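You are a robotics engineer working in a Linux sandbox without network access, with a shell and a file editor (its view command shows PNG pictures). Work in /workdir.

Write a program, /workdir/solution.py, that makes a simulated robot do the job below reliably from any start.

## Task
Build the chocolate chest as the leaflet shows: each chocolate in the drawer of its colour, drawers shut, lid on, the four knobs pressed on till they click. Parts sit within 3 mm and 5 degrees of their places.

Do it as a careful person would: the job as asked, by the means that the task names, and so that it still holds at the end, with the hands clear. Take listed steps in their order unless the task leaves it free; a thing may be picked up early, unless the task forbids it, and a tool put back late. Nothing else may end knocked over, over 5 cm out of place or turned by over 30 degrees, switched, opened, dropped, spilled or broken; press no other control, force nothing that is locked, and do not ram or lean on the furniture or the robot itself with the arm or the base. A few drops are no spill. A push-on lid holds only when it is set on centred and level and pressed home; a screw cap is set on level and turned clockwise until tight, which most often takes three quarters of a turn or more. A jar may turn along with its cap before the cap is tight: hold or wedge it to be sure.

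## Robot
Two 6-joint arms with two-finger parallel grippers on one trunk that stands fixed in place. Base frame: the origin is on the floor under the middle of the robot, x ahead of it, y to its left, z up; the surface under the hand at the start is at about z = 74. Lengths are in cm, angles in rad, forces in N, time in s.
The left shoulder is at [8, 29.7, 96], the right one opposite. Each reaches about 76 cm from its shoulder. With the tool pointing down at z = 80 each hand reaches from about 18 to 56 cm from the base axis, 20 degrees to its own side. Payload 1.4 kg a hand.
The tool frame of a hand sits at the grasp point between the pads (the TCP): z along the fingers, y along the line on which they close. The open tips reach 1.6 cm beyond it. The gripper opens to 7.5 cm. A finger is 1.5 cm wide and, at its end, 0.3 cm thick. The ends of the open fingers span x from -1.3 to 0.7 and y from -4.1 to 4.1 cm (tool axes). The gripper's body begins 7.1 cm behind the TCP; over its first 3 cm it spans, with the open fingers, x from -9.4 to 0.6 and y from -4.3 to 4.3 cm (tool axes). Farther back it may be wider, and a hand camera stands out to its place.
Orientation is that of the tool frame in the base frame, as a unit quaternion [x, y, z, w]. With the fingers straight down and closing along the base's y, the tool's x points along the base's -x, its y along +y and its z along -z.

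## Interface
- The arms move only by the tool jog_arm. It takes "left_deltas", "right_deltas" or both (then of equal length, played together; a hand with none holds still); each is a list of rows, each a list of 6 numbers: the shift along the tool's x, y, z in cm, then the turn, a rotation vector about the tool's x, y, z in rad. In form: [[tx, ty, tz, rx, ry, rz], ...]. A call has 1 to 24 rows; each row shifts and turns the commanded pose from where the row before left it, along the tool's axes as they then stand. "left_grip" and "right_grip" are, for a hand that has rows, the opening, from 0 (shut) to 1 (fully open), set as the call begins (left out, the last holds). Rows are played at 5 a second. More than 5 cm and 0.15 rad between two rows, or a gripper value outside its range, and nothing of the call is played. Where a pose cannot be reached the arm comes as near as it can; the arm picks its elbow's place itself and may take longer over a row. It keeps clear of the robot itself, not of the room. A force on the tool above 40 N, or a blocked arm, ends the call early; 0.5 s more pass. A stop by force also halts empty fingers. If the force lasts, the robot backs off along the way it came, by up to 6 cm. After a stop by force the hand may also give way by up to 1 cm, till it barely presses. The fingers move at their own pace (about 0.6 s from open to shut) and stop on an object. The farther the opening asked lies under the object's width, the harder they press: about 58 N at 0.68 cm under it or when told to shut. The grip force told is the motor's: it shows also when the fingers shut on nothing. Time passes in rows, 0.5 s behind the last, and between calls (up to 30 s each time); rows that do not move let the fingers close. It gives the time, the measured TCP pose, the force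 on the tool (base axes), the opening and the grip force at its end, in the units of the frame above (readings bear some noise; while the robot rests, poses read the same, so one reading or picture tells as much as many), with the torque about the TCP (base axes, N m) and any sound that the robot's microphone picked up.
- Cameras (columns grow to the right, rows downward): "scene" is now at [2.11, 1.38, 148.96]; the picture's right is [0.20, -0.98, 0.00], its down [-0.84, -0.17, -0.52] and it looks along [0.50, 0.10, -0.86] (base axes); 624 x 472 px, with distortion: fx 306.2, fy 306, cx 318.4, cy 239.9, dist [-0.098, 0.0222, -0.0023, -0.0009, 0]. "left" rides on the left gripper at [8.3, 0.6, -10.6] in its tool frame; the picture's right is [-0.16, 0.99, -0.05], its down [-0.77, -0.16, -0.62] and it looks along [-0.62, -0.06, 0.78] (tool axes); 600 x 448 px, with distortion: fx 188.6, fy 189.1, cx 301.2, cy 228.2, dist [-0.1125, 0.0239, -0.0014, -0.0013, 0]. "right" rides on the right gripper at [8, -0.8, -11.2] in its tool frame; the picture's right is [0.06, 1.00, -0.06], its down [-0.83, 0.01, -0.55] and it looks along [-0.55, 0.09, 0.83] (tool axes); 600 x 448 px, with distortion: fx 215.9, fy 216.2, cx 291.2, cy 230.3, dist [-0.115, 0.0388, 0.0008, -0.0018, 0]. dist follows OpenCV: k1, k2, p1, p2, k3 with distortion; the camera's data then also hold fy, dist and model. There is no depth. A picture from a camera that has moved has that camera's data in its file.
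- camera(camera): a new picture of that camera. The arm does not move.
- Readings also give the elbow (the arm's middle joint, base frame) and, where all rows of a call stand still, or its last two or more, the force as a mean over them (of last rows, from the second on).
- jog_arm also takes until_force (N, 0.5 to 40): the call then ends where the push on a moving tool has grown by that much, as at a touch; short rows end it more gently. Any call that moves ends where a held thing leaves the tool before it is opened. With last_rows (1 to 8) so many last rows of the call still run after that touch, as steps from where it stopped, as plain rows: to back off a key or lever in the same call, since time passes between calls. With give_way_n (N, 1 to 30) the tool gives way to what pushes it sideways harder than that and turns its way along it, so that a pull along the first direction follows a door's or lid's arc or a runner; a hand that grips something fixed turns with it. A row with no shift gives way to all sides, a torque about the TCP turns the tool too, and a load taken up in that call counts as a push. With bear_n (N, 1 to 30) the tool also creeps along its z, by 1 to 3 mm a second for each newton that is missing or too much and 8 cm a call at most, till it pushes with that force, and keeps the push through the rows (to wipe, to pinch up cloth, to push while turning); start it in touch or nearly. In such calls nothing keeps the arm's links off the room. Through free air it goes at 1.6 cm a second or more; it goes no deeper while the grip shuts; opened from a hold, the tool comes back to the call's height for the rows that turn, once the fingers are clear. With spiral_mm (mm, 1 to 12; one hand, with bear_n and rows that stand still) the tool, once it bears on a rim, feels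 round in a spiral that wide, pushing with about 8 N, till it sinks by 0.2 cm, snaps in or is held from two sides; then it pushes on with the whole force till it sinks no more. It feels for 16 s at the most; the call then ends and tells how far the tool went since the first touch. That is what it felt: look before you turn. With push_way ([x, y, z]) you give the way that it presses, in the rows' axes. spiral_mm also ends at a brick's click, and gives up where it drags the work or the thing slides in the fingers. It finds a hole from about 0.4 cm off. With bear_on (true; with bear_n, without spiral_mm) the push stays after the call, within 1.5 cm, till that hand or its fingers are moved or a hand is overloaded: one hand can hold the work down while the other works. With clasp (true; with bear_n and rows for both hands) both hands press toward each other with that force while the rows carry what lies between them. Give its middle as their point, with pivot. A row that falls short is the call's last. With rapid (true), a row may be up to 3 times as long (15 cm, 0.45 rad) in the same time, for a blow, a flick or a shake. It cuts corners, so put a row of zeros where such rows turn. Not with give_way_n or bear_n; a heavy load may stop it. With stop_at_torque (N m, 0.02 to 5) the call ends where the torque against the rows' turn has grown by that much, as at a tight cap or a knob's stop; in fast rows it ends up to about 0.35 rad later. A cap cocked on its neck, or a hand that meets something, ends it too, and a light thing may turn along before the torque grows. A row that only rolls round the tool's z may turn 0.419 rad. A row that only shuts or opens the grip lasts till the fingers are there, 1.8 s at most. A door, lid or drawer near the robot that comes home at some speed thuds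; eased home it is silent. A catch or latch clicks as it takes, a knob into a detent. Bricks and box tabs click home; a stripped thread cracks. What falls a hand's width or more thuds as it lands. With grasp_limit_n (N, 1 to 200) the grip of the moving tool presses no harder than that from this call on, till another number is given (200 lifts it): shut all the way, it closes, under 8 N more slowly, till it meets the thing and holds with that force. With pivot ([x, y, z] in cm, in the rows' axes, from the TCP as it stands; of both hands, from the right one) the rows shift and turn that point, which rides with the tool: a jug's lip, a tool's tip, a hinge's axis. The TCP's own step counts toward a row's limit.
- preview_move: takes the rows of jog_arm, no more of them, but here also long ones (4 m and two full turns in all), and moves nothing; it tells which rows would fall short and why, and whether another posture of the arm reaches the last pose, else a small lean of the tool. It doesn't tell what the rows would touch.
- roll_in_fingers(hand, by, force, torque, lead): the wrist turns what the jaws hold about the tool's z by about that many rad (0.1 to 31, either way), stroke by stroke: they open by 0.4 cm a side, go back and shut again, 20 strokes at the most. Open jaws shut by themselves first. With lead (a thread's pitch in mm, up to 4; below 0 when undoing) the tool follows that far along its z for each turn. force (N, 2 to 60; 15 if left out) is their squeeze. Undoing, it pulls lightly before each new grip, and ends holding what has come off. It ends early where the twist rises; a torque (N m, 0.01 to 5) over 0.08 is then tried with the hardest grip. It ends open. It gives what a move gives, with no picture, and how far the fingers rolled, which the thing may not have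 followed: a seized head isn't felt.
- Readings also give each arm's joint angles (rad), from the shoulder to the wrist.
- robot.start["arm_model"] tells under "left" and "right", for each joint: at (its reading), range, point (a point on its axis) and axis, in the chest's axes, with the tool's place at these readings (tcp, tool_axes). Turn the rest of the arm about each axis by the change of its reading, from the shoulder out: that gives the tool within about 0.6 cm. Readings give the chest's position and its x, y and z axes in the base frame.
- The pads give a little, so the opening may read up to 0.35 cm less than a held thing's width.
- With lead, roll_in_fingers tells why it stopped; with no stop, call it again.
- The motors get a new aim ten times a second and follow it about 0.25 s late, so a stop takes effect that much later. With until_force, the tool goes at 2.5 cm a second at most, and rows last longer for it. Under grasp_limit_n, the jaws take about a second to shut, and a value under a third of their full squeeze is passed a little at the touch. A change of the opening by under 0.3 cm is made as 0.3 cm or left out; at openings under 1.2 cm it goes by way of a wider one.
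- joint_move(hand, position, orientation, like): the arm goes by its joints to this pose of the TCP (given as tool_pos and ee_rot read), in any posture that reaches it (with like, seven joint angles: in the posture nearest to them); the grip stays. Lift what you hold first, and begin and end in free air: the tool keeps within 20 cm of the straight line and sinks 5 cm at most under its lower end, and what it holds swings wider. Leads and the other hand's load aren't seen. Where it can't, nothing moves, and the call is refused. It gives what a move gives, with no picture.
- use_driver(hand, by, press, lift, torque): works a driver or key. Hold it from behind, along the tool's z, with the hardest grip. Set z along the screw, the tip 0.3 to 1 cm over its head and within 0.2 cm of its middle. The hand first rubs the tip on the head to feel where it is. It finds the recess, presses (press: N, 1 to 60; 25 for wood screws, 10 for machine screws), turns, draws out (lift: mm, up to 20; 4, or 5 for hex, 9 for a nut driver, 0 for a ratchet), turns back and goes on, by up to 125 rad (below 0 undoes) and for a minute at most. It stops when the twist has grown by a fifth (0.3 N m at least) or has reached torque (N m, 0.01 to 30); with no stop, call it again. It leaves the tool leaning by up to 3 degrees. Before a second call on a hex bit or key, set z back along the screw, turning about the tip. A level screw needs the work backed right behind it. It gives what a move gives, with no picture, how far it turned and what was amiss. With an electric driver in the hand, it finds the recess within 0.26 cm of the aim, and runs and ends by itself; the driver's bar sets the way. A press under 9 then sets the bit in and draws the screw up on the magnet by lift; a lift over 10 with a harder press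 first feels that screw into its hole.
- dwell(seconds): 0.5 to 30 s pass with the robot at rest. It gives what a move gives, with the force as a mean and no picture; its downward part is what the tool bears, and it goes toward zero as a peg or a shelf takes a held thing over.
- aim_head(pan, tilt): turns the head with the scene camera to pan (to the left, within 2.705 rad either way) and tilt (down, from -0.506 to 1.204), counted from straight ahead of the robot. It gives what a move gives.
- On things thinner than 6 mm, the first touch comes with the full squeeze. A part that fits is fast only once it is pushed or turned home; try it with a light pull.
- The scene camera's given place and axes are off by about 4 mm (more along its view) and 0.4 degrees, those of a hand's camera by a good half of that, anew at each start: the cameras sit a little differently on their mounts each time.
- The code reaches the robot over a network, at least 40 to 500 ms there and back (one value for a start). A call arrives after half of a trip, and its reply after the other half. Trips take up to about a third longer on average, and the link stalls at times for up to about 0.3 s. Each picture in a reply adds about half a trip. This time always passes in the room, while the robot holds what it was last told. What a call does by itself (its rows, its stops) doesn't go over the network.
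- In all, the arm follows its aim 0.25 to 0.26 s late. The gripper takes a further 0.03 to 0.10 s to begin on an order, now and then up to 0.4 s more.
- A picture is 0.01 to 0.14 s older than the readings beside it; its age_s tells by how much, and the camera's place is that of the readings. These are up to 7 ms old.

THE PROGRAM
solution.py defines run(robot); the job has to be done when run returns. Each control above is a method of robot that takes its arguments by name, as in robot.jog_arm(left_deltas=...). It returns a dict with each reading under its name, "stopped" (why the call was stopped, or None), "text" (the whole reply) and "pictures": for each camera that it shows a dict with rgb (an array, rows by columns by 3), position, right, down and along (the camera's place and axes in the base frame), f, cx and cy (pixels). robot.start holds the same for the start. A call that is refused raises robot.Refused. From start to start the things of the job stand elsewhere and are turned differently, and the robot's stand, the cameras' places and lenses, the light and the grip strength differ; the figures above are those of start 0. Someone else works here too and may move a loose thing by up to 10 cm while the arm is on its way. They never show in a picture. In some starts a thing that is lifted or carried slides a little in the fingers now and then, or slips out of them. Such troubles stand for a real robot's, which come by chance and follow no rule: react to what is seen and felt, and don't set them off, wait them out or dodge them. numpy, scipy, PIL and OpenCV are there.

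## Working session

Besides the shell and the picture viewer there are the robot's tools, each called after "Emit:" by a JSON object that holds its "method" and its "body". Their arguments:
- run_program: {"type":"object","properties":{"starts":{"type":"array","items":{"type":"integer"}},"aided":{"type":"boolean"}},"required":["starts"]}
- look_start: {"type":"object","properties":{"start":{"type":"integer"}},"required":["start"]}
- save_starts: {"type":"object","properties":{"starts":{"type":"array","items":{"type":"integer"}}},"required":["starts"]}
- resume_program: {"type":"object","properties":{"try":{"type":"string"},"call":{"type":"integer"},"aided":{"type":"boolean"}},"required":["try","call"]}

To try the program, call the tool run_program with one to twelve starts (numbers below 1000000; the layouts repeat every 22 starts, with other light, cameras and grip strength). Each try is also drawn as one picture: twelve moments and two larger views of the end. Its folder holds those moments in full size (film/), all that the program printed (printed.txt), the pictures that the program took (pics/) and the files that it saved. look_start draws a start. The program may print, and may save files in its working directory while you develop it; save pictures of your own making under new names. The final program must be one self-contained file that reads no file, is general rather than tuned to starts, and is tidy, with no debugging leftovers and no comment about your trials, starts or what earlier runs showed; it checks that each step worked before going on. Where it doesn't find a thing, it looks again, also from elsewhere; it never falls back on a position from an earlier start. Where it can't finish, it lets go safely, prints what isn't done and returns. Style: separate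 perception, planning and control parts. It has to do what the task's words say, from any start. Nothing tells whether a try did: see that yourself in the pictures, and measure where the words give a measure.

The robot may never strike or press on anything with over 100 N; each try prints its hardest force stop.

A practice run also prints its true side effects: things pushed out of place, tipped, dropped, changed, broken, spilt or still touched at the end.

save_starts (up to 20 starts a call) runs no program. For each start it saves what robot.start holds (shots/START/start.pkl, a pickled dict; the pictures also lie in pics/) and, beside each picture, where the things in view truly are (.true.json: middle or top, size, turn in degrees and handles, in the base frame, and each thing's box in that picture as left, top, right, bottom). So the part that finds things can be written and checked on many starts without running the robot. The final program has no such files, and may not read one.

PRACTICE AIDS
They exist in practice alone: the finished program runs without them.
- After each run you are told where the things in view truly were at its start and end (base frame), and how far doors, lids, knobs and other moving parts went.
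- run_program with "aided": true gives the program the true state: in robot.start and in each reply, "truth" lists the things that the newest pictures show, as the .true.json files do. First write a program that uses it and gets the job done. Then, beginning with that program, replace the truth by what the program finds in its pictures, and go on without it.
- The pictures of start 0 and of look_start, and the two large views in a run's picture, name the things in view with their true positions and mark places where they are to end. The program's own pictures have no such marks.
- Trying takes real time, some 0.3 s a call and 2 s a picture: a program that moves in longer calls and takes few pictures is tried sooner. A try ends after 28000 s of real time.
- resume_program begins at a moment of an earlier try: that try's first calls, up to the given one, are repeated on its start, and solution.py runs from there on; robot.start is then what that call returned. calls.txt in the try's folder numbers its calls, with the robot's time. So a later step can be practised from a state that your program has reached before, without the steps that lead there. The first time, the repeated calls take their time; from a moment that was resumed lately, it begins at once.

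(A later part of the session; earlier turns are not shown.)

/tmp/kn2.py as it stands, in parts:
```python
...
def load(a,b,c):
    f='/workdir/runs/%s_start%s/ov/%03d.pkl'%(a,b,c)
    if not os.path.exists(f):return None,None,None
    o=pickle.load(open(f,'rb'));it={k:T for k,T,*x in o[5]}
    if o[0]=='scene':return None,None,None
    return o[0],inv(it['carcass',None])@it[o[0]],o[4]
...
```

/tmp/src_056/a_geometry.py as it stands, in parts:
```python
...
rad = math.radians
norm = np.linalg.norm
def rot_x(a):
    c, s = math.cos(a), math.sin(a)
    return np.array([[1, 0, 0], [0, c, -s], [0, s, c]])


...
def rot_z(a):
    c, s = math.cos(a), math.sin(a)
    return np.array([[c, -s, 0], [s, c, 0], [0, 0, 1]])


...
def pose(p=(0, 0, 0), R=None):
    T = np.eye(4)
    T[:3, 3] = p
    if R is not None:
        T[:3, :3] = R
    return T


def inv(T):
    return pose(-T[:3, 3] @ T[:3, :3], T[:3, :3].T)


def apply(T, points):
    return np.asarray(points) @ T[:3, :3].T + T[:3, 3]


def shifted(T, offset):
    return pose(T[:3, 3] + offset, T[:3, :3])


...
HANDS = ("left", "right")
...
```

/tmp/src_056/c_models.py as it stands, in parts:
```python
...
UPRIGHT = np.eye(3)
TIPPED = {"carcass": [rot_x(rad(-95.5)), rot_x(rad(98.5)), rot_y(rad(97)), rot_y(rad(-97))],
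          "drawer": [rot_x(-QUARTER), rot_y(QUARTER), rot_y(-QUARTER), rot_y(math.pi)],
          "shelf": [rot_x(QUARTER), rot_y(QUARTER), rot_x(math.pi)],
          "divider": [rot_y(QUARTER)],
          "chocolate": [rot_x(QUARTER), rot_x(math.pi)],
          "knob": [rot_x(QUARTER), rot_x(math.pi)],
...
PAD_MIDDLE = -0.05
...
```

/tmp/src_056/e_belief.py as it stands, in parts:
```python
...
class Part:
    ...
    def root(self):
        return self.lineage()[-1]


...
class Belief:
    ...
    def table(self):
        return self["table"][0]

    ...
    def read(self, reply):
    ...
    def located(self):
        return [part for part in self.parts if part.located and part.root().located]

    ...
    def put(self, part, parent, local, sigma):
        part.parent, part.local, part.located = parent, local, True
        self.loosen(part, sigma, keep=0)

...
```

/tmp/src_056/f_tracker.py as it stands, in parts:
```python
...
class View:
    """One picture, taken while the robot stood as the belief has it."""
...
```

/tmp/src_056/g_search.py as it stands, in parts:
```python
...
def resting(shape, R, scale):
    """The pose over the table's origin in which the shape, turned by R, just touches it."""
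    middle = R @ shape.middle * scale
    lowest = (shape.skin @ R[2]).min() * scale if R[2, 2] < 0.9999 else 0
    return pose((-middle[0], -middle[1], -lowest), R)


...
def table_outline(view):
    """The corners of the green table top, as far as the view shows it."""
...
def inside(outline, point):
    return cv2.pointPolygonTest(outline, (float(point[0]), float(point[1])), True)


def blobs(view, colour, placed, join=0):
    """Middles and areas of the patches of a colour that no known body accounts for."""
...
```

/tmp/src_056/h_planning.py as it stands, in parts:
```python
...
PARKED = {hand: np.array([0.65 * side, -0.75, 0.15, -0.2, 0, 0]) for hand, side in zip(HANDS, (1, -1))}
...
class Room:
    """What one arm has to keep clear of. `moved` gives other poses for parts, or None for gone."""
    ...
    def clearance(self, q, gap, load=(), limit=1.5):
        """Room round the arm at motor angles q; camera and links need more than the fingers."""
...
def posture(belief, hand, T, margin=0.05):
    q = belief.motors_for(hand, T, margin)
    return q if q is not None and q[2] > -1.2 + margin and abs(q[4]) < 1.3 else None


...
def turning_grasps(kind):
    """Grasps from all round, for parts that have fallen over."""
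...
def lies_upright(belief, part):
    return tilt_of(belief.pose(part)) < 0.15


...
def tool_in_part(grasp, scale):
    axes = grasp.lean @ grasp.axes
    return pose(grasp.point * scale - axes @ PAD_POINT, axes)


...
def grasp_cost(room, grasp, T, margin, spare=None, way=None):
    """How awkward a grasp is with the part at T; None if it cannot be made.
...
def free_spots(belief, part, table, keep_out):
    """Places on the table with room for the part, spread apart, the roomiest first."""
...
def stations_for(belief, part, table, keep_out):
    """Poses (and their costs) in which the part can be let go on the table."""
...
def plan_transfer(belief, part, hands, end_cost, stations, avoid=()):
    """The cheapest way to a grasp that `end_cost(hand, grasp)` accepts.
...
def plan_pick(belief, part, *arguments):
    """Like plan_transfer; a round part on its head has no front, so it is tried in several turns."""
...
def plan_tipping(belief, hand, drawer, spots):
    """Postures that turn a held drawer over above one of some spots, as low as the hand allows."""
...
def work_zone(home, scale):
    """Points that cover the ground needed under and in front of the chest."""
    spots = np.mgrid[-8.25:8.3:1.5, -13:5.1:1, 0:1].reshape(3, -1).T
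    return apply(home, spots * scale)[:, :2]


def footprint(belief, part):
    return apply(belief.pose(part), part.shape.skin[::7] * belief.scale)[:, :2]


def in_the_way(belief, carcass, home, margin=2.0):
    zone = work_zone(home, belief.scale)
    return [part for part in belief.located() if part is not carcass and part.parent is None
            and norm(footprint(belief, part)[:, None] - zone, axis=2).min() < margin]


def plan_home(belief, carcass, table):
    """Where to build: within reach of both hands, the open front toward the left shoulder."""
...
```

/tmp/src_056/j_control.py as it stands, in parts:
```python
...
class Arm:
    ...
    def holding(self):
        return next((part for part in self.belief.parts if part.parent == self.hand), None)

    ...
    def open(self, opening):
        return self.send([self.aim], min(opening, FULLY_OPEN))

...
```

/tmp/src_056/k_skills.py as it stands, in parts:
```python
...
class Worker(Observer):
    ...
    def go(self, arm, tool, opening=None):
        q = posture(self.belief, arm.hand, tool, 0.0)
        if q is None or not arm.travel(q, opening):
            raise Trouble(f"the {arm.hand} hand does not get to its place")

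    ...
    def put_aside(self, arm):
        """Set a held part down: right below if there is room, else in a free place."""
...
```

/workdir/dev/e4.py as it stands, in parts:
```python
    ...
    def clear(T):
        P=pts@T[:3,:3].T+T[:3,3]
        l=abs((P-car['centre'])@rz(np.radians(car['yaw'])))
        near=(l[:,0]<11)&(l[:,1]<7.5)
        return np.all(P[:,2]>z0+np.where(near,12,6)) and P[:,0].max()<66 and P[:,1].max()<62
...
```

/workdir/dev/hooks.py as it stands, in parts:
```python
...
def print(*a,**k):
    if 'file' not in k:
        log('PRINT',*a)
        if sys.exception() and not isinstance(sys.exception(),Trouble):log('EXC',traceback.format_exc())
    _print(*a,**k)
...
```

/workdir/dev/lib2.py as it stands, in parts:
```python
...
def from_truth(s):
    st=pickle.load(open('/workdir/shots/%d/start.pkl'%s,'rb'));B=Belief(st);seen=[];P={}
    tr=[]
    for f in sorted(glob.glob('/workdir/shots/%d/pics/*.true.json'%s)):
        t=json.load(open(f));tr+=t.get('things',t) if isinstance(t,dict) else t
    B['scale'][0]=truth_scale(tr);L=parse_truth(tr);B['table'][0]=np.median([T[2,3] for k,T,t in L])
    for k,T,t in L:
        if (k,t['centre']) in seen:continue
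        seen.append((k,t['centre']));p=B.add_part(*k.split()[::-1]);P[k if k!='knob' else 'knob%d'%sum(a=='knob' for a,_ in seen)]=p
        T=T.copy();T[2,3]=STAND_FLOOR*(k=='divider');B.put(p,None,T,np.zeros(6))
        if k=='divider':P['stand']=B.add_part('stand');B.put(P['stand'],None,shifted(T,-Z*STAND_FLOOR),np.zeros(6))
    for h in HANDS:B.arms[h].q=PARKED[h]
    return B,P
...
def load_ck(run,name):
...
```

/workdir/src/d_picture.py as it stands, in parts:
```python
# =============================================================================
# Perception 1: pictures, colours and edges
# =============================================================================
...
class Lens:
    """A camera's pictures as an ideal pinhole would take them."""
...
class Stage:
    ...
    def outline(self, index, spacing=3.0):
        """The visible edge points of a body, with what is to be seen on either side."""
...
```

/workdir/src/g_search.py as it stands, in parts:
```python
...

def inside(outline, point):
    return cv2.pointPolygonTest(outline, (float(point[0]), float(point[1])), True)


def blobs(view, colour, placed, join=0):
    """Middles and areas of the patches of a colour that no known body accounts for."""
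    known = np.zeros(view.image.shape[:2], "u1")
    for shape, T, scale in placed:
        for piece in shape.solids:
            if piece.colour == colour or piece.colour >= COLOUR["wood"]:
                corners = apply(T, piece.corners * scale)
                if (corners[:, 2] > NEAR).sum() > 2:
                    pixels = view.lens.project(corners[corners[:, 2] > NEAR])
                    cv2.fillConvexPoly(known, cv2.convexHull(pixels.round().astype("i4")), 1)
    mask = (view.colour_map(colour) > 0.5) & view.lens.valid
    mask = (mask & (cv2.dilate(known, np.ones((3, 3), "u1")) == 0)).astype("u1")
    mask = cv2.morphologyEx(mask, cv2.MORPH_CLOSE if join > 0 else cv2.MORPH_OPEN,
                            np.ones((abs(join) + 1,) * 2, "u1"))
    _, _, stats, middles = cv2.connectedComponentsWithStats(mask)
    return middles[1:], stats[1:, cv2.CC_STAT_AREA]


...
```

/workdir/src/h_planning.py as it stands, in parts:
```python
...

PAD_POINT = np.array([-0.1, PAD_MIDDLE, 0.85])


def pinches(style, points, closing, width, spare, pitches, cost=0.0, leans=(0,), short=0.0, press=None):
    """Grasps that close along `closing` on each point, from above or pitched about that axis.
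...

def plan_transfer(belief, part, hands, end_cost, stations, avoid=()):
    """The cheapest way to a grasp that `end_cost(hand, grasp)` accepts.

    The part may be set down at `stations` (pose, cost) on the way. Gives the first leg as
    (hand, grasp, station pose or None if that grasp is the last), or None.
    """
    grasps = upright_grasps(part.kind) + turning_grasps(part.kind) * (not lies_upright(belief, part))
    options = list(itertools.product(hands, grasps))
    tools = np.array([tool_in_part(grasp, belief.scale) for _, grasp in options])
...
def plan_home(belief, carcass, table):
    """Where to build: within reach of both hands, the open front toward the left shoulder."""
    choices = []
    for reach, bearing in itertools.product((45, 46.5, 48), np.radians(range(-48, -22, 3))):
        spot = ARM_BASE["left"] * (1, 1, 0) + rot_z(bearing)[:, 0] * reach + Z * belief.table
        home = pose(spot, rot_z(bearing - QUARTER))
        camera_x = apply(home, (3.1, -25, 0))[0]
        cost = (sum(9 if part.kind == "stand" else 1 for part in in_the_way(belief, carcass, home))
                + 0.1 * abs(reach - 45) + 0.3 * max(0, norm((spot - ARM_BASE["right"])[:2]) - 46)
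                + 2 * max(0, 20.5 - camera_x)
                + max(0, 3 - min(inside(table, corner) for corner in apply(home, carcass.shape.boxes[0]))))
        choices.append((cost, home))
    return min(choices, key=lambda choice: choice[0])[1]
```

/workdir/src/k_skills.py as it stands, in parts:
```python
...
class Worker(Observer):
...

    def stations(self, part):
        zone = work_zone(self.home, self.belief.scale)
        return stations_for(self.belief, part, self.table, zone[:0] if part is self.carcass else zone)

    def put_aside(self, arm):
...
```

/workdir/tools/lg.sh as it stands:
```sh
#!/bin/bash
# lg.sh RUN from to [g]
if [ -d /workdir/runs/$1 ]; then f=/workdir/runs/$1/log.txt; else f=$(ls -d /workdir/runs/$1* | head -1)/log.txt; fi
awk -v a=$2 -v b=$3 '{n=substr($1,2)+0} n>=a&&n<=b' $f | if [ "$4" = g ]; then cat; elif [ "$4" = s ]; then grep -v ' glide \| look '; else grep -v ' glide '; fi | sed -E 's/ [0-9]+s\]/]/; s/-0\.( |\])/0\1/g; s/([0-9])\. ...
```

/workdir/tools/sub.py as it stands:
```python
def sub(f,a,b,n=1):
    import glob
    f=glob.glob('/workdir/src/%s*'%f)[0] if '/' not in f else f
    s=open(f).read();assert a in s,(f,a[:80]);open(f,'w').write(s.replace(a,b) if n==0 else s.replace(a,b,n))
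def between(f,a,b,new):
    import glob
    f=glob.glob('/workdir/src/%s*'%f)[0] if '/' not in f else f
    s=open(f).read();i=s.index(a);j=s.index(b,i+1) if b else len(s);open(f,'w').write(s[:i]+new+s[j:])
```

View /tmp/a.png

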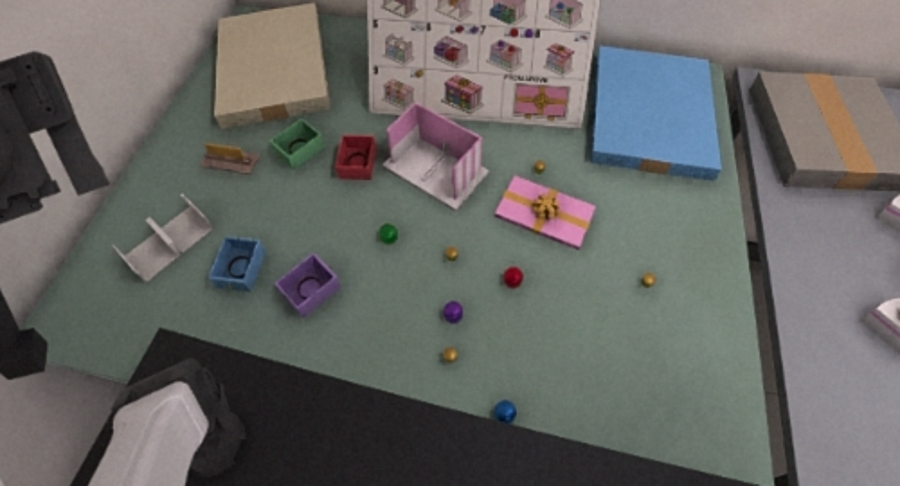

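```bash
cd /workdir && cat > /tmp/t.py <<'EOF'
exec(open('/workdir/dev/lib2.py').read())
job=load_ck('056_start62','-1');B=job.belief
job.home=plan_home(B,job.carcass,job.table);print(job.home[:3,3],[p.name for p in in_the_way(B,job.carcass,job.home)])
print(job.table[:,0].round())
print([(p.name,B.pose(p)[:2,3].round().tolist()) for p in B.located()])
print(free_spots(B,job.lid,job.table,work_zone(job.home,B.scale)))
t=time.time()
print(plan_pick(B,job.lid,HANDS,lambda h,g:0,[],[])[:2],time.time()-t)
EOF
python3 /tmp/t.py; cat /tmp/pl.py
```

```text
[39.94 -3.94 74.47] ['lid', 'red chocolate', 'purple chocolate']
[[ 95. -30.]
 [ 93.  47.]
 [ 93.  53.]
 [ 92.  55.]
 [ 92.  56.]
 [ 73.  74.]
 [ 72.  75.]
 [ 70.  76.]
 [ 64.  76.]
 [ 51.  75.]
 [ 34.  74.]
 [ 21.  73.]
 [ 15.  73.]
 [ 14.  72.]
 [ 14.  72.]
 [ 10.  66.]
 [ 10.  65.]
 [ 10.  62.]
 [ 10.  57.]
 [ 11.  54.]
 [ 19. -33.]
 [ 20. -34.]
 [ 20. -35.]
 [ 21. -35.]
 [ 42. -33.]
 [ 77. -31.]
 [ 90. -31.]]
[('carcass', [57.0, 20.0]), ('lid', [53.0, 0.0]), ('shelf', [32.0, 58.0]), ('red drawer', [55.0, 34.0]), ('green drawer', [55.0, 45.0]), ('blue drawer', [31.0, 44.0]), ('purple drawer', [30.0, 32.0]), ('stand', [50.0, 56.0]), ('divider', [50.0, 56.0]), ('red chocolate', [40.0, 3.0]), ('green chocolate', [42.0, 24.0]), ('blue chocolate', [20.0, 0.0]), ('purple chocolate', [32.0, 10.0]), ('knob', [26.0, 9.0]), ('knob', [41.0, 13.0]), ('knob', [61.0, 3.0]), ('knob', [44.0, -17.0])]
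[]
('right', namespace(style='round', point=array([0.  , 0.  , 2.15]), width=3.6, spare=3.4, axes=array([[-0.61,  0.71,  0.35],
       [ 0.61,  0.71, -0.35],
       [-0.5 ,  0.  , -0.87]]), heading=-0.7853981633974484, pitch=30, press=None, lean=array([[1., 0., 0.],
       [0., 1., 0.],
       [0., 0., 1.]]), cost=0.0)) 0.20414090156555176
exec(open('/workdir/dev/lib2.py').read())
S=[int(a) for a in sys.argv[1:]] or sorted(int(s) for s in os.listdir('/workdir/shots') if s.isdigit())
for s in S:
    B,P=from_truth(s);o=[]
    for k,p in P.items():
        d=min(norm((B.pose(p)[:3,3]-ARM_BASE[h])[:2]) for h in HANDS)
        if d<60 or p.kind in('stand','divider'):continue
        leg=plan_pick(B,p,HANDS,lambda h,g:0,[])
        if leg is None or leg[1].pitch>45:o.append('%s %.1f %s'%(k,d,leg and leg[1].pitch or ('stroke' if plan_stroke(B,p) else None)))
    if o:print(s,o)
```

```bash
cd /workdir && cat > /tmp/t.py <<'EOF'
exec(open('/workdir/dev/lib2.py').read())
job=load_ck('056_start62','-1');B=belief=job.belief
job.home=plan_home(B,job.carcass,job.table);part=job.lid;table=job.table;keep_out=work_zone(job.home,B.scale)
print(part.shape.low,part.shape.high,B.scale)
spots = np.mgrid[24:61:2, -30:60:4].reshape(2, -1).T.astype(float)
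crowd = np.vstack([footprint(belief, p) for p in belief.located() if p.root() is not part]+ [keep_out])
size = norm((part.shape.high - part.shape.low)[:2]) * belief.scale / 2
room = np.minimum(norm(spots[:, None] - crowd, axis=2).min(axis=1),[inside(table, spot) - 3 for spot in spots]) - size
print(size);print(room.reshape(19,-1).round().astype(int))
EOF
python3 /tmp/t.py; grep -n '"lid"' -A8 src/c_models.py | head -40
```

```text
[-6.87 -4.01  0.  ] [6.87 4.01 3.1 ] 1.0465226410460773
8.324757070195927
[[-7 -6 -6 -5 -5 -4 -4 -7 -6 -5 -7 -4 -2 -1 -3 -6 -5 -4 -5 -5 -4 -5 -7]
 [-7 -4 -4 -3 -3 -3 -6 -8 -8 -6 -8 -5 -1  0 -4 -7 -7 -5 -7 -7 -5 -5 -8]
 [-7 -3 -2 -1 -1 -4 -7 -8 -8 -6 -7 -4 -1 -1 -5 -8 -8 -6 -8 -8 -5 -6 -7]
 [-7 -3  0  0 -3 -6 -8 -8 -8 -7 -7 -6 -2 -2 -6 -8 -8 -6 -8 -8 -5 -7 -7]
 [-7 -3  1 -1 -4 -7 -8 -8 -8 -8 -8 -6 -2 -2 -6 -7 -8 -5 -8 -7 -5 -8 -8]
 [-7 -3  1 -3 -6 -8 -8 -8 -8 -8 -8 -6 -2 -2 -6 -8 -7 -5 -8 -8 -6 -7 -7]
 [-8 -4  0 -4 -7 -8 -8 -8 -8 -8 -8 -6 -2 -3 -4 -6 -7 -4 -7 -6 -6 -7 -7]
 [-8 -4 -1 -4 -8 -8 -8 -7 -8 -8 -8 -6 -3 -5 -5 -4 -5 -3 -5 -5 -6 -8 -8]
 [-8 -4 -3 -5 -6 -8 -8 -8 -8 -8 -7 -8 -4 -7 -6 -3 -3 -2 -3 -3 -4 -6 -8]
 [-8 -4 -4 -7 -6 -8 -8 -8 -8 -8 -6 -8 -4 -8 -7 -3 -1  0 -1 -1 -2 -4 -6]
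 [-8 -4 -4 -8 -7 -6 -8 -8 -8 -7 -5 -6 -4 -7 -7 -3 -1 -1 -1 -2 -4 -5 -5]
 [-8 -4 -3 -7 -6 -5 -8 -8 -8 -6 -3 -5 -4 -5 -5 -2 -3 -3 -3 -3 -6 -7 -7]
 [-8 -4 -2 -5 -4 -4 -6 -8 -7 -4 -4 -7 -6 -4 -3 -4 -5 -5 -5 -5 -7 -8 -8]
 [-8 -4 -1 -3 -3 -2 -5 -8 -6 -3 -4 -8 -8 -6 -5 -6 -7 -6 -6 -7 -7 -8 -8]
 [-8 -4  0 -1 -1 -1 -4 -6 -4 -1 -5 -8 -7 -7 -7 -8 -8 -6 -7 -8 -7 -8 -8]
 [-9 -5 -1  1  1  1 -2 -4 -3 -2 -6 -8 -6 -8 -7 -8 -7 -7 -8 -8 -7 -6 -6]
 [-9 -5 -1  3  3  2 -1 -2 -4 -3 -6 -8 -7 -7 -7 -7 -7 -7 -8 -7 -6 -4 -4]
 [-9 -5 -1  3  5  3  0 -4 -6 -5 -7 -8 -7 -6 -8 -7 -8 -7 -7 -8 -5 -2 -2]
 [-9 -5 -1  3  7  4  0 -4 -8 -6 -6 -8 -8 -7 -8 -6 -7 -6 -7 -8 -4 -1  0]]
65:    return Shape({"carcass": carcass_solids, "shelf": shelf_solids, "lid": lid_solids,
66-                  "stand": stand_solids}[kind]())
67-
68-
69:MAIN_COLOUR = {"carcass": "pink", "lid": "pink", "shelf": "white"}
70-BACK_WALL = 3.83
71-STAND_FLOOR = 0.65
72-MAT = 0.09
73-PEG = pose((0, -3.385, 1.69), rot_x(math.pi / 2))
74-CUP = pose((0, 0.06, 0.3))
75-SEATS = {"divider": pose((0, 0.18, 0.79)), "shelf": pose((0, 0.18, 4.24)),
76:         "lid": pose((0, 0.22, 8.2))}
77-BAYS = [pose((x, 0.08, z)) for z in (0.79, 4.5) for x in (-3.13, 3.13)]
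78-
79-# The ways in which a part can lie on the table other than upright.
80-UPRIGHT = np.eye(3)
81-TIPPED = {"carcass": [rot_x(rad(-95.5)), rot_x(rad(98.5)), rot_y(rad(97)), rot_y(rad(-97))],
82-          "drawer": [rot_x(-QUARTER), rot_y(QUARTER), rot_y(-QUARTER), rot_y(math.pi)],
83-          "shelf": [rot_x(QUARTER), rot_y(QUARTER), rot_x(math.pi)],
84-          "divider": [rot_y(QUARTER)],
--
87:          "lid": [], "stand": []}
88-
89-# The robot. A finger is given by cuts across it: z, its span in x, and its thickness at both edges.
90-
91-PAD_MIDDLE = -0.05
92-FINGER_TIP = 1.6
93-FINGER_CUTS = ((FINGER_TIP, -0.62, 0.5, 0.2, 0.26), (-1.2, -2.6, 0.55, 0.45, 0.82),
94-               (-4.8, -5.6, 0.6, 1.6, 2.33), (-7.1, -9.2, 0.6, 2.4, 2.5))
95-
```

```bash
cd /workdir && head -30 src/a_geometry.py; grep -n "free_spots\|stations_for\|footprint" src/*.py
```

```text
"""Build the chocolate chest with two soft arms.

The file has five parts: geometry, models, perception, planning and control, followed by
the job itself. Lengths are in cm, angles in rad, poses are 4 x 4 matrices.
"""
import itertools
import math
from collections import Counter, namedtuple
from contextlib import suppress
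from functools import cached_property, lru_cache
from types import SimpleNamespace

import cv2
import numpy as np
from scipy.spatial import ConvexHull
from scipy.spatial.transform import Rotation

cv2.setNumThreads(1)

# =============================================================================
# Geometry and arm kinematics
# =============================================================================

X, Y, Z = np.eye(3)
QUARTER = math.pi / 2
rad = math.radians
norm = np.linalg.norm


def rot_x(a):
src/h_planning.py:228:def free_spots(belief, part, table, keep_out):
src/h_planning.py:231:    crowd = np.vstack([footprint(belief, p) for p in belief.located() if p.root() is not part]
src/h_planning.py:244:def stations_for(belief, part, table, keep_out):
src/h_planning.py:246:    spots, turns = free_spots(belief, part, table, keep_out), [UPRIGHT]
src/h_planning.py:422:def footprint(belief, part):
src/h_planning.py:429:            and norm(footprint(belief, part)[:, None] - zone, axis=2).min() < margin]
src/k_skills.py:289:        return stations_for(self.belief, part, self.table, zone[:0] if part is self.carcass else zone)
src/k_skills.py:315:        spots = free_spots(belief, drawer, self.table, work_zone(self.home, belief.scale))
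```

```bash
cd /workdir && python3 - <<'EOF'
exec(open('tools/sub.py').read())
sub('a_','from scipy.spatial import ConvexHull\n','from scipy.spatial import ConvexHull, KDTree\n')
between('g_','def inside(outline, point):','def blobs(','''def inside(outline, points):
    """How far within a convex outline points lie."""
    sides = ConvexHull(outline[:, 0]).equations
    return -(points[..., :2] @ sides[:, :2].T + sides[:, 2]).max(axis=-1)


''')
between('h_','def free_spots(belief, part, table, keep_out):','def plan_transfer(','''class FreeGround:
    """The room that the table has for a part, apart from some points that are to stay clear."""

    def __init__(self, belief, part, table, keep_out):
        self.belief, self.part, self.table = belief, part, table
        others = [footprint(belief, p) for p in belief.located() if p.root() is not part]
        self.crowd = KDTree(np.vstack(others + [keep_out]))

    def room(self, points):
        return np.min([self.crowd.query(points)[0], inside(self.table, points) - 3,
                       WORK_DEPTH - points[:, 0]], axis=0)

    def spots(self):
        """Places for the part's middle, spread apart, the roomiest first."""
        spots = np.mgrid[24:57:2, -32:57:2].reshape(2, -1).T.astype(float)
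        halves = (self.part.shape.high - self.part.shape.low)[:2] * self.belief.scale / 2
        room, chosen = self.room(spots), []
        merit = np.minimum(room - norm(halves), 6) - 0.08 * norm(spots - (36, 12), axis=1)
        for k in np.argsort(-merit):
            if room[k] > halves.min() + 1.2 and all(norm(spots[k] - spot) > 8 for spot in chosen):
                chosen.append(spots[k])
        return chosen[:7]

    def stations(self):
        """Poses (and their costs) in which the part can be let go."""
        belief, part = self.belief, self.part
        spots, turns, stations = self.spots(), [UPRIGHT], []
        if not lies_upright(belief, part):
            spots = spots[:3]
            turns = [UPRIGHT, rot_x(rad(14)), rot_x(rad(-14))] * (part.kind != "divider")
            turns += ON_THE_SIDE if part.is_round else TIPPED[part.kind]
        for R, spot, yaw in itertools.product(turns, spots, np.arange(12) * math.pi / 6):
            T = pose((*spot, belief.table), rot_z(yaw)) @ resting(part.shape, R, belief.scale)
            room = self.room(footprint(belief, part, T)).min()
            if room > 1.2:
                stations.append((T, 0.3 * max(0, 5 - room) + 0.5 * (R is not UPRIGHT)))
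        return stations


''')
sub('h_','PAD_POINT = np.array([-0.1, PAD_MIDDLE, 0.85])\n','PAD_POINT = np.array([-0.1, PAD_MIDDLE, 0.85])\nON_THE_SIDE = [rot_x(rad(angle)) for angle in (90, 108, -108)]\nWORK_DEPTH = 65\n')
sub('h_','''def footprint(belief, part):
    return apply(belief.pose(part), part.shape.skin[::7] * belief.scale)[:, :2]''','''def footprint(belief, part, T=None):
    return apply(belief.pose(part) if T is None else T, part.shape.skin[::7] * belief.scale)[:, :2]''')
sub('h_','''max(0, 3 - min(inside(table, corner) for corner in apply(home, carcass.shape.boxes[0]))))''','''max(0, 3 - inside(table, footprint(belief, carcass, home)).min()))''')
sub('k_','''    def stations(self, part):
        zone = work_zone(self.home, self.belief.scale)
        return stations_for(self.belief, part, self.table, zone[:0] if part is self.carcass else zone)
''','''    def ground(self, part):
        zone = work_zone(self.home, self.belief.scale)
        return FreeGround(self.belief, part, self.table, zone[:0] if part is self.carcass else zone)

    def stations(self, part):
        return self.ground(part).stations()
''')
sub('k_','''        spots = free_spots(belief, drawer, self.table, work_zone(self.home, belief.scale))
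        way = plan_tipping(belief, arm.hand, drawer, [spot for spot, _ in spots[:4]])
''','''        way = plan_tipping(belief, arm.hand, drawer, self.ground(drawer).spots()[:4])
''')
EOF
cat > /tmp/mr.py <<'EOF'
exec(open('/workdir/dev/lib2.py').read())
def one(s):
    B,P=from_truth(s);st=pickle.load(open('/workdir/shots/%d/start.pkl'%s,'rb'));sh=st['pictures']['scene']
    if 'carcass' not in P:return
    B['scale'][0]=1.05;t0=time.time()
    tab=table_outline(View(B,'scene',Lens(sh),sh));home=plan_home(B,P['carcass'],tab);o=[]
    for p in in_the_way(B,P['carcass'],home):
        if p.kind in('stand','divider'):o.append('STAND');continue
        S=FreeGround(B,p,tab,work_zone(home,B.scale)).stations()
        rooms={}
        def best(h,g):
            for i,(T,toll) in enumerate(S):
                if (h,i) not in rooms:rooms[h,i]=Room(B,h,{p:T},False)
                c=grasp_cost(rooms[h,i],g,T,.12)
                if c is not None:return c+toll,T
            return None,None
        leg=plan_pick(B,p,HANDS,lambda h,g:best(h,g)[0],S)
        if leg is None or leg[2] is not None:o.append('%s NONE %s'%(p.name,leg is None));continue
        c,T=best(*leg[:2]);o.append('%s %d %s %.1f'%(p.kind[:5],len(S),T[:2,3].round(),c));B.put(p,None,shifted(T,-Z*B.table),np.zeros(6))
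    print(s,s%22,len(P),'%.0fs'%(time.time()-t0),home[:2,3].round(),*o,flush=True)
from multiprocessing import Pool
with Pool(2) as p:p.map(one,[int(a) for a in sys.argv[1:]] or list(range(22))+[62],1)
EOF
python3 /tmp/mr.py 2>&1 | sed -E 's/\.( |\])/\1/g'
```

```text
1 1 16 2s [44  3] drawe 84 [32 26] 0.1 knob 84 [28 16] 0.0
2 2 17 1s [42 -2] lid 18 [34 22] 1.3
0 0 17 4s [42 -2] knob 84 [34 20] 0.0 knob 84 [40 28] 0.0
4 4 17 2s [42  4] shelf 60 [ 32 -16] 0.4 knob 84 [30 22] 0.0
3 3 17 4s [42 -2] lid 10 [ 34 -18] 2.5 choco 84 [28 14] 0.0 knob 84 [ 52 -10] 0.1
5 5 17 3s [44  3] choco 84 [54 -6] 0.1 knob 84 [28 24] 0.0
7 7 17 1s [42 -2] knob 84 [30 16] 0.0
6 6 17 6s [42 -2] drawe 78 [46 38] 0.1 choco 84 [30 18] 0.0 choco 84 [32 26] 0.1 knob 84 [54 22] 0.0
8 8 17 6s [40 -4] choco 84 [28 14] 0.0 choco 84 [ 30 -18] 0.0 knob 84 [34 20] 0.0 knob 84 [38 38] 0.0
9 9 17 3s [42 -2] lid 6 [ 34 -20] 1.7 choco 84 [26 14] 0.0
10 10 17 1s [44  3] choco 84 [ 36 -16] 0.1
12 12 17 1s [42 -2] knob 84 [30 16] 0.0
11 11 17 2s [42 -2] choco 84 [ 30 -14] 0.0 choco 84 [ 48 -16] 0.1
13 13 17 2s [42 -2] lid 10 [ 32 -18] 1.8 knob 84 [28 14] 0.0
14 14 17 3s [40 -4] choco 84 [30 18] 0.0 choco 84 [52  8] 0.0 choco 84 [ 32 -20] 0.1
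15 15 17 3s [42 -2] knob 84 [32 18] 0.0 knob 84 [ 30 -14] 0.0
16 16 17 3s [42 -2] choco 84 [32 20] 0.0 drawe 71 [50 12] 0.8 choco 84 [ 32 -16] 0.0
17 17 17 2s [42 -2] lid 17 [ 50 -14] 1.9 choco 84 [30 26] 0.0
18 18 17 3s [40 -4] lid 25 [42 36] 2.0 choco 84 [30 18] 0.0 choco 84 [ 32 -20] 0.0
20 20 17 1s [44  5] choco 84 [30 28] 0.1
19 19 17 4s [40 -4] choco 84 [32 22] 0.0 knob 84 [30 14] 0.1 knob 84 [40 24] 0.0
21 21 17 2s [42 -2] choco 84 [30 20] 0.1 choco 84 [28 12] 0.2
62 18 17 4s [40 -4] lid 22 [42 36] 2.0 choco 84 [30 18] 0.0 choco 84 [ 30 -18] 0.0
```

```bash
cd /workdir && tools/lg.sh 056_start63 164 213 | cut -c1-170
```

```text
[164] DROP divider 1.0 [39.9 -3.6 5] -133 up [0 -0.1 1]
[164] PRINT Setback: dropped divider.
[170] SURVEY missing ['divider'] wall [0.13 -0.99 0 57.53] off []
[171] SURVEY missing ['divider'] wall [0.13 -0.99 0 57.53] off []
[171] LOOKAT [39 -5 76]
[174] look r [0.6 0.2 0 -0.1 0 0] 6
[174] FIND divider True 1.48 [37.4 -6.2 3.3] -38 up [-0.9 -0.4 0.1] askew:2.29 -100:1.81 27s true (2.0, 44.0, 100)
[174] LOOKAT [39 -5 78]
[177] look r [0 0.5 0.2 -0.2 0 0] 5 | divider 0 0.30 0.78 0.97 [0 0 0 0 0 0]
[177] FIND divider True 1.35 [39.9 -4.2 2] -122 up [-1 0 0.1] askew:2.22 -100:1.72 001:1.42 10s true (0.8, 44.0, 100)
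[185] look l [-0.3 -0.4 -0.2 0.1 -0.1 -0.1] 3 | divider 1 0.61 0.96 1.00 [3.7 -2.8 -1.4 1.8 16.1 -2.4]
[190] SURVEY missing ['divider'] wall [0.13 -0.99 0 57.53] off []
[190] LOOKAT [38 -3 76]
[193] look r [0.4 0.5 -0.1 0 0 0.1] 5
[193] FIND divider True 1.95 [36.1 -3.7 1.6] 29 up [-1 0 0] -100:2.38 1s true (0.1, 45.0, 102)
[193] LOOKAT [38 -3 76]
[196] look r [0 0.4 0.2 -0.1 0 0] 5 | divider 1 0.74 0.98 0.95 [0 -0.3 0 -0.4 0 0]
[196] FIND divider True 1.66 [36.1 -3.7 1.6] 30 up [-1 0 0] -100:2.08 001:1.79 1s true (0.1, 45.0, 102)
[196] PICK divider right edges [-0.95 2 1.72] -90 0 at [36.1 -3.7 1.6] 30 up [-1 0 0]
[199] look r [-0.1 0 -1 0.3 0.2 0.1] 7 | divider 1 0.94 0.98 1.00 [0 -0.3 0.4 -0.3 0 0]
[199] FIND divider True 1.81 [36.1 -3.7 1.6] 30 up [-1 0 0] -100:2.25 1s true (0.1, 45.0, 102)
[201] look r [0.1 0 0.5 0.1 0.2 0] 7 | divider 1 0.90 0.98 1.00 [0 -0.1 0.2 0 0 0]
[201] FIND divider True 1.76 [36.2 -3.7 1.6] 30 up [-1 0 0] -100:2.18 1s true (0.1, 45.0, 102)
[204] gap 3.26 of 3.45 0.0
[206] look r [0 -0.4 -0.3 0.1 0 0] 7 | divider 1 0.49 0.93 1.00 [18.1 -1.6 -0.1 -1.1 1.1 -5.4]
[206] PRINT Setback: the divider is sliding out of the hand.
[212] SURVEY missing [] wall [0.13 -0.99 0 57.53] off ['divider 54.3 69']
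[212] PRINT Setback: there is no way to grasp the divider.
[212] PRINT Setback: there is no place for the divider.
[213] SURVEY missing [] wall [0.13 -0.99 0 57.53] off ['divider 54.3 69']
[213] PRINT Setback: there is no way to grasp the divider.
[213] PRINT too many setbacks in one step
```

```bash
cd /workdir && cat src/j_control.py; grep -h "gap 3\.[0-9]* of 3\.[2-6]" -B6 runs/05[0-6]*/log.txt | grep -A6 "divider.*edges" | grep "\] gap" | head -20
```

```text
# =============================================================================
# Control: soft joints with friction, steered by their readings and by sight
# =============================================================================

FRICTION = np.array([4, 1, 6, 6, 6, 5]) / 1000
SHOULDER_FRICTION_BY_LOAD = 0.0014
STOP_SCATTER = np.array([1.0, 1.5, 2.0, 2.0, 2.2, 2.0]) / 1000
RUN_UP = np.array([0, 12, -13, 14, 12, 12]) / 1000
STIFFNESS = np.array([80, 80, 80, 10, 10, 10]) * 100
JOINT_SETS = np.array(list(itertools.product((0.0, 1.0), repeat=6)))


class Trouble(Exception):
    """A step did not work out; it may be tried again."""


class Link:
    """The robot's controls, with an ear for clicks and for word that an arm touches something."""

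    def __init__(self, robot):
        self.robot, self.clicks, self.leaning = robot, 0, False

    def call(self, control, **arguments):
        try:
            reply = getattr(self.robot, control)(**arguments)
        except self.robot.Refused as refusal:
            raise Trouble(f"{control} is refused: {refusal}") from refusal
        self.clicks += any(line.startswith("heard") and ("snap" in line or "click" in line)
                           for line in reply["text"].splitlines())
        self.leaning = "leant on" in reply["text"]
        return reply


def gauge(tool, points, axes, tolerance):
    """The matrix that turns a shift and turn of the tool into errors of points that it carries.

    The errors are taken along `axes`, in units of `tolerance` (for all, by axis or by point).
    """
    return np.vstack([np.c_[axes.T, -axes.T @ skew(point - tool[:3, 3])] / allowed[:, None]
                      for point, allowed in zip(points, np.broadcast_to(tolerance, points.shape))]
                     + [np.eye(6)[3:] / 0.06])


def tool_gauge(tool, tolerance):
    return gauge(tool, apply(tool, [(0, -2, 1), (0, 2, 1), (-1, 0, -1)]), np.eye(3), tolerance)


def play(aims, **options):
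    """Play motor aims, given for one arm or both, as rows; False if the robot stopped early."""
    link, belief = next((arm.link, arm.belief) for arm in aims)
    reply = link.call("jog_arm", **{arm.hand + "_deltas": arm.rows(aims[arm]) for arm in aims}, **options)
    belief.read(reply)
    for arm in aims:
        arm.aim = arm.q if reply["stopped"] else aims[arm][-1]
        pressed = abs(arm.aim - arm.q) > 0.003
        belief.arms[arm.hand].play[pressed] = np.sign(arm.aim - arm.q)[pressed]
    if reply["stopped"]:
        for arm in aims:
            arm.restate()
        for part in (arm.holding() for arm in aims):
            if part and "left the tool" in reply["stopped"]:
                belief.lose(part)
                raise Trouble(f"the {part.name} has slipped out")
    return not reply["stopped"]


def clasp(rest, forces):
    """Let arms push with given forces, without leaving their `rest` postures."""
    goals = {arm: q + jacobian(arm.hand, q)[:3].T @ forces[arm] / STIFFNESS for arm, q in rest.items()}
    count = max(len(arm.steps(arm.aim, goal, 0.8)) for arm, goal in goals.items())
    return play({arm: [*np.linspace(arm.aim, goal, min(count, 22) + 1)[1:], goal]
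                 for arm, goal in goals.items()})


class Arm:
    """One arm. It keeps the commanded pose, and learns how far each joint stops short of it."""

    def __init__(self, link, belief, hand):
        self.link, self.belief, self.hand = link, belief, hand
        self.aim, self.grasp = self.q, None
        self.bias, self.friction, self.way = np.zeros(6), FRICTION.copy(), np.zeros(6)
        self.restate()

    @property
    def q(self):
        return self.belief.arms[self.hand].q

    @property
    def gap(self):
        return self.belief.arms[self.hand].gap

    @property
    def tool(self):
        return self.belief.pose(self.hand)

    def holding(self):
        return next((part for part in self.belief.parts if part.parent == self.hand), None)

    def restate(self):
        """Set the commanded pose outright, so that program and robot agree on it."""
        T = forward(self.hand, np.clip(self.aim, JOINT_LOW + 0.01, JOINT_HIGH - 0.01))
        with suppress(Trouble):
            self.belief.read(self.link.call(
                "joint_move", hand=self.hand, position=T[:3, 3].tolist(),
                orientation=Rotation.from_matrix(T[:3, :3]).as_quat().tolist()))

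    def relax(self):
        """Drop what is left of the last command, and with it any push."""
        if self.send(self.steps(self.aim, self.q, 3.0)):
            self.restate()

    def rows(self, aims):
        poses = [forward(self.hand, q) for q in [self.aim, *aims]]
        return [untwist(inv(a) @ b).tolist() for a, b in zip(poses, poses[1:])]

    def send(self, aims, opening=None, **options):
        if opening is not None:
            options[self.hand + "_grip"] = float(np.clip(opening / FULLY_OPEN, 0, 1))
        return all(play({self: aims[first:first + 24]}, **options) for first in range(0, len(aims), 24))

    def steps(self, start, goal, step):
        """Even steps of the joints, each within `step` cm and the turn that a row allows."""
        for count in itertools.count(int(abs(goal - start).max() / 0.14) + 1):
            aims = np.linspace(start, goal, count + 1)
            poses = [forward(self.hand, q) for q in aims]
            if (np.array([separation(a, b) for a, b in zip(poses, poses[1:])]) < (step, 0.13)).all():
                return list(aims[1:])

    def sweep(self, postures, opening=None, step=3.2):
        """Pass through postures; if the robot stops on the way, go on more slowly."""
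        for number, posture_ in enumerate(postures, 1):
            for slower in (1, 2, 3):
                aims = self.steps(self.aim, posture_, step / slower)
                if number == len(postures):
                    aims[-1:] = [posture_ + ([self.aim, *aims][-2] - posture_) * k for k in (0.3, 0, 0)]
                if self.send(aims, opening):
                    break
            else:
                return False
        return self.arrived()

    def arrived(self):
        """The robot holds back from its own body without a word; the readings tell."""
        there = abs(self.aim - self.q).max() < 0.06 and not self.link.leaning
        if not there:
            self.relax()
        return there

    def travel(self, q, opening=None):
        if abs(q - self.q).max() > 0.3:
            self.restate()
        held = [part for part in self.belief.located() if part.root().parent == self.hand]
        back = inv(self.tool)
        room = Room(self.belief, self.hand, dict.fromkeys(held))
        load = [(part.shape, back @ self.belief.pose(part)) for part in held]
        return self.sweep(room.route(self.q, q, max(self.gap, opening or 0), load), opening)

    def shut(self, squeeze, opening):
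        return self.send([self.aim], opening, grasp_limit_n=squeeze)

    def open(self, opening):
        return self.send([self.aim], min(opening, FULLY_OPEN))

    def motors(self, T):
        """Motor angles that truly bring the tool to T, with all known errors taken out."""
        q = self.belief.motors_for(self.hand, T, -0.02)
        if q is None:
            return None
        return q + self.belief[self.hand, "offset"] - self.belief.joint_error(self.hand, q)

    def lead(self, way):
        """How far the aim of each joint must be ahead of it to move it that way."""
        load = abs(gravity_torques(self.hand, self.q)) * np.eye(6)[1]
        return self.bias + way * (self.friction + SHOULDER_FRICTION_BY_LOAD * load)

    def follow(self, moves, **options):
        """Turn the joints by each row of `moves` in turn, leading them by friction and play."""
        belief, taken_up = self.belief, self.belief.arms[self.hand].play
        way, furthest, aims = np.zeros(6), np.zeros(6), []
        for move in moves:
            turning = abs(move - furthest) > np.where(way == 0, 1e-5, 0.002)
            way = np.where(turning, np.sign(move - furthest), way)
            furthest = np.where((move - furthest) * way > 0, move, furthest)
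            slack = -belief[self.hand, "play"] * (way - taken_up) * abs(way)
            aims += self.steps(aims[-1] if aims else self.aim, self.q + move + slack + self.lead(way), 4.5)
        self.way = way
        return self.send(aims + aims[-1:], **options)

    def glide(self, poses, step=0.6, care=None, **options):
        """Move the tool along straight lines.

        `care` is a gauge of the errors that matter. Joints whose move would add more scatter
        than it removes error stay where they are.
        """
        path = [U for a, b in zip([self.tool, *poses], poses) for U in straight(a, b, step, 0.1)]
        targets = [self.motors(T) for T in [self.tool, *path]]
        if any(q is None for q in targets):
            return False
        moves = np.array(targets[1:]) - targets[0]
        active, wanted = self.choose_joints(moves, care)
        moves += np.outer(np.linspace(0, 1, len(moves) + 1)[1:], wanted - moves[-1])
        return self.follow(moves * active, **options)

    def withdraw(self, way=None):
        for distance in (3, 2):
            if self.glide([backed_off(self.tool, distance, way)], step=1.0):
                break

    def lift(self, up):
        """Raise the hand; if its load sticks, pull harder by aiming higher."""
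        start = self.tool
        for height in (2.5, 3.5, 4.5, 6.0):
            goals = [shifted(start, up * height * share) for share in (1, 0.7, 0.4, 0)]
            self.glide([next((T for T in goals if self.motors(T) is not None), start)])
            if (self.tool[:3, 3] - start[:3, 3]) @ up > 1.0:
                break

    def nudge(self, T, care):
        """A small move. Most joints would stick and then jump, so they take a run-up."""
        start, goal = self.motors(self.tool), self.motors(T)
        if start is None or goal is None:
            return False
        active, wanted = self.choose_joints(np.array([goal - start]), care)
        return self.follow([wanted - RUN_UP * active * k for k in (1, 1, 0.5, 0)])

    def choose_joints(self, moves, care):
        J = (tool_gauge(self.tool, 0.1) if care is None else care) @ jacobian(
            self.hand, self.q + moves[-1] + self.belief[self.hand, "offset"])
        needed, choices = abs(moves).max(axis=0) > 0.02, []
        for active in JOINT_SETS[(JOINT_SETS >= needed).all(axis=1)]:
            wanted = moves[-1] * active
            wanted += np.linalg.solve((J * active).T @ (J * active) + np.eye(6) * 300,
                                      (J * active).T @ J @ (moves[-1] - wanted))
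            miss = np.sum((J @ (wanted - moves[-1])) ** 2) + np.sum((J * active * STOP_SCATTER) ** 2)
            choices.append((miss + 1e3 * (not active.any()), active, wanted))
        return min(choices, key=lambda choice: choice[0])[1:]

    def learn_friction(self, start):
        """After a move through free air: see how far the joints have stopped short."""
        error = (self.aim - self.q - self.lead(self.way)).clip(-0.012, 0.012) * abs(self.way)
        error *= (abs(self.q - start) > 0.0012) | (error * self.way > 0) | (RUN_UP != 0)
        self.bias = (self.bias + 0.4 * error).clip(-0.015, 0.015)
        self.friction = (self.friction + 0.15 * error * self.way).clip(FRICTION - 0.004, 0.015)

    def miss(self, T, care):
        """The largest error by a gauge, between the tool and T."""
        tool = self.tool
        return abs(care @ np.r_[T[:3, 3] - tool[:3, 3], rot_log(T[:3, :3] @ tool[:3, :3].T)]).max()

    def trim(self, T, care, tries=4):
        """Correct by the readings till the tool is at T, as the gauge has it."""
        for _ in range(tries):
            start, near = self.q, separation(self.tool, T)[0] < 0.8
            if self.miss(T, care) < 1 or not (
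                    (self.nudge(T, care) if near else self.glide([T], 1.0)) and self.arrived()):
                break
            self.learn_friction(start)
        return self.miss(T, care) < 1
```

```bash
cd /workdir && cat > /tmp/t.py <<'EOF'
exec(open('/workdir/dev/lib2.py').read())
job=load_ck('056_start63','-1');B=belief=job.belief
job.home=plan_home(B,job.carcass,job.table);part=job.divider
B.put(job.carcass,None,shifted(job.home,-Z*B.table),np.zeros(6))
g=[g for g in turning_grasps('divider') if g.pitch==-90 and g.point[0]<0 and g.point[1]==2][0]
for h in HANDS:B.arms[h].q=PARKED[h]
for sh in (0,1.8):
  B.put(part,'right',inv(tool_in_part(g,B.scale))@pose(X*sh),np.zeros(6))
  print(B.pose(part).round(1),len(job.stations(part)))
  job.set_down=lambda a,p,T:print('SET',T[:3,3])
  job.put_aside(job.arms['right'])
EOF
python3 /tmp/t.py
```

```text
[[  0.6   0.5  -0.6  18.7]
 [ -0.5  -0.4  -0.8 -38.1]
 [ -0.7   0.7   0.  111.9]
 [  0.    0.    0.    1. ]] 36Traceback (most recent call last):
  File "/tmp/t.py", line 11, in <module>
    job.put_aside(job.arms['right'])
    ~~~~~~~~~~~~~^^^^^^^^^^^^^^^^^^^
  File "/workdir/src/k_skills.py", line 306, in put_aside
    raise Trouble(f"there is no place for the {part.name}")
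Trouble: there is no place for the divider
```

```bash
cd /workdir && cat >> /tmp/t.py <<'EOF'
EOF
python3 - <<'EOF'
s=open('/tmp/t.py').read().replace("  job.put_aside(job.arms['right'])","""  room=Room(B,'right',{part:None},False)
  print(job.divider.parent,job.arms['right'].holding().name)
  for T,c in job.stations(part)[:12]:
    q=posture(B,'right',shifted(T,Z*.6)@inv(part.local),.03);print(T[:3,3],T[2,:3],(T@inv(part.local))[:3,2],q is not None and room.clearance(q,5,[(part.shape,part.local)]))
  break""")
exec(s)
EOF
```

```text
[[  0.6   0.5  -0.6  18.7]
 [ -0.5  -0.4  -0.8 -38.1]
 [ -0.7   0.7   0.  111.9]
 [  0.    0.    0.    1. ]] 36
right divider
[32.29 24.   74.84] [-1.  0.  0.] [ 0. -0. -1.] False
[32.52 23.14 74.84] [-1.  0.  0.] [ 0. -0. -1.] False
[33.14 22.52 74.84] [-1.  0.  0.] [ 0.  0. -1.] False
[34.   22.29 74.84] [-1.  0.  0.] [ 0.  0. -1.] False
[34.86 22.52 74.84] [-1.  0.  0.] [ 0.  0. -1.] False
[35.48 23.14 74.84] [-1.  0.  0.] [-0.  0. -1.] False
[35.71 24.   74.84] [-1.  0.  0.] [-0.  0. -1.] False
[35.48 24.86 74.84] [-1.  0.  0.] [-0.  0. -1.] False
[34.86 25.48 74.84] [-1.  0.  0.] [-0. -0. -1.] False
[34.   25.71 74.84] [-1.  0.  0.] [-0. -0. -1.] False
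[33.14 25.48 74.84] [-1.  0.  0.] [-0. -0. -1.] False
[32.52 24.86 74.84] [-1.  0.  0.] [ 0. -0. -1.] False
```

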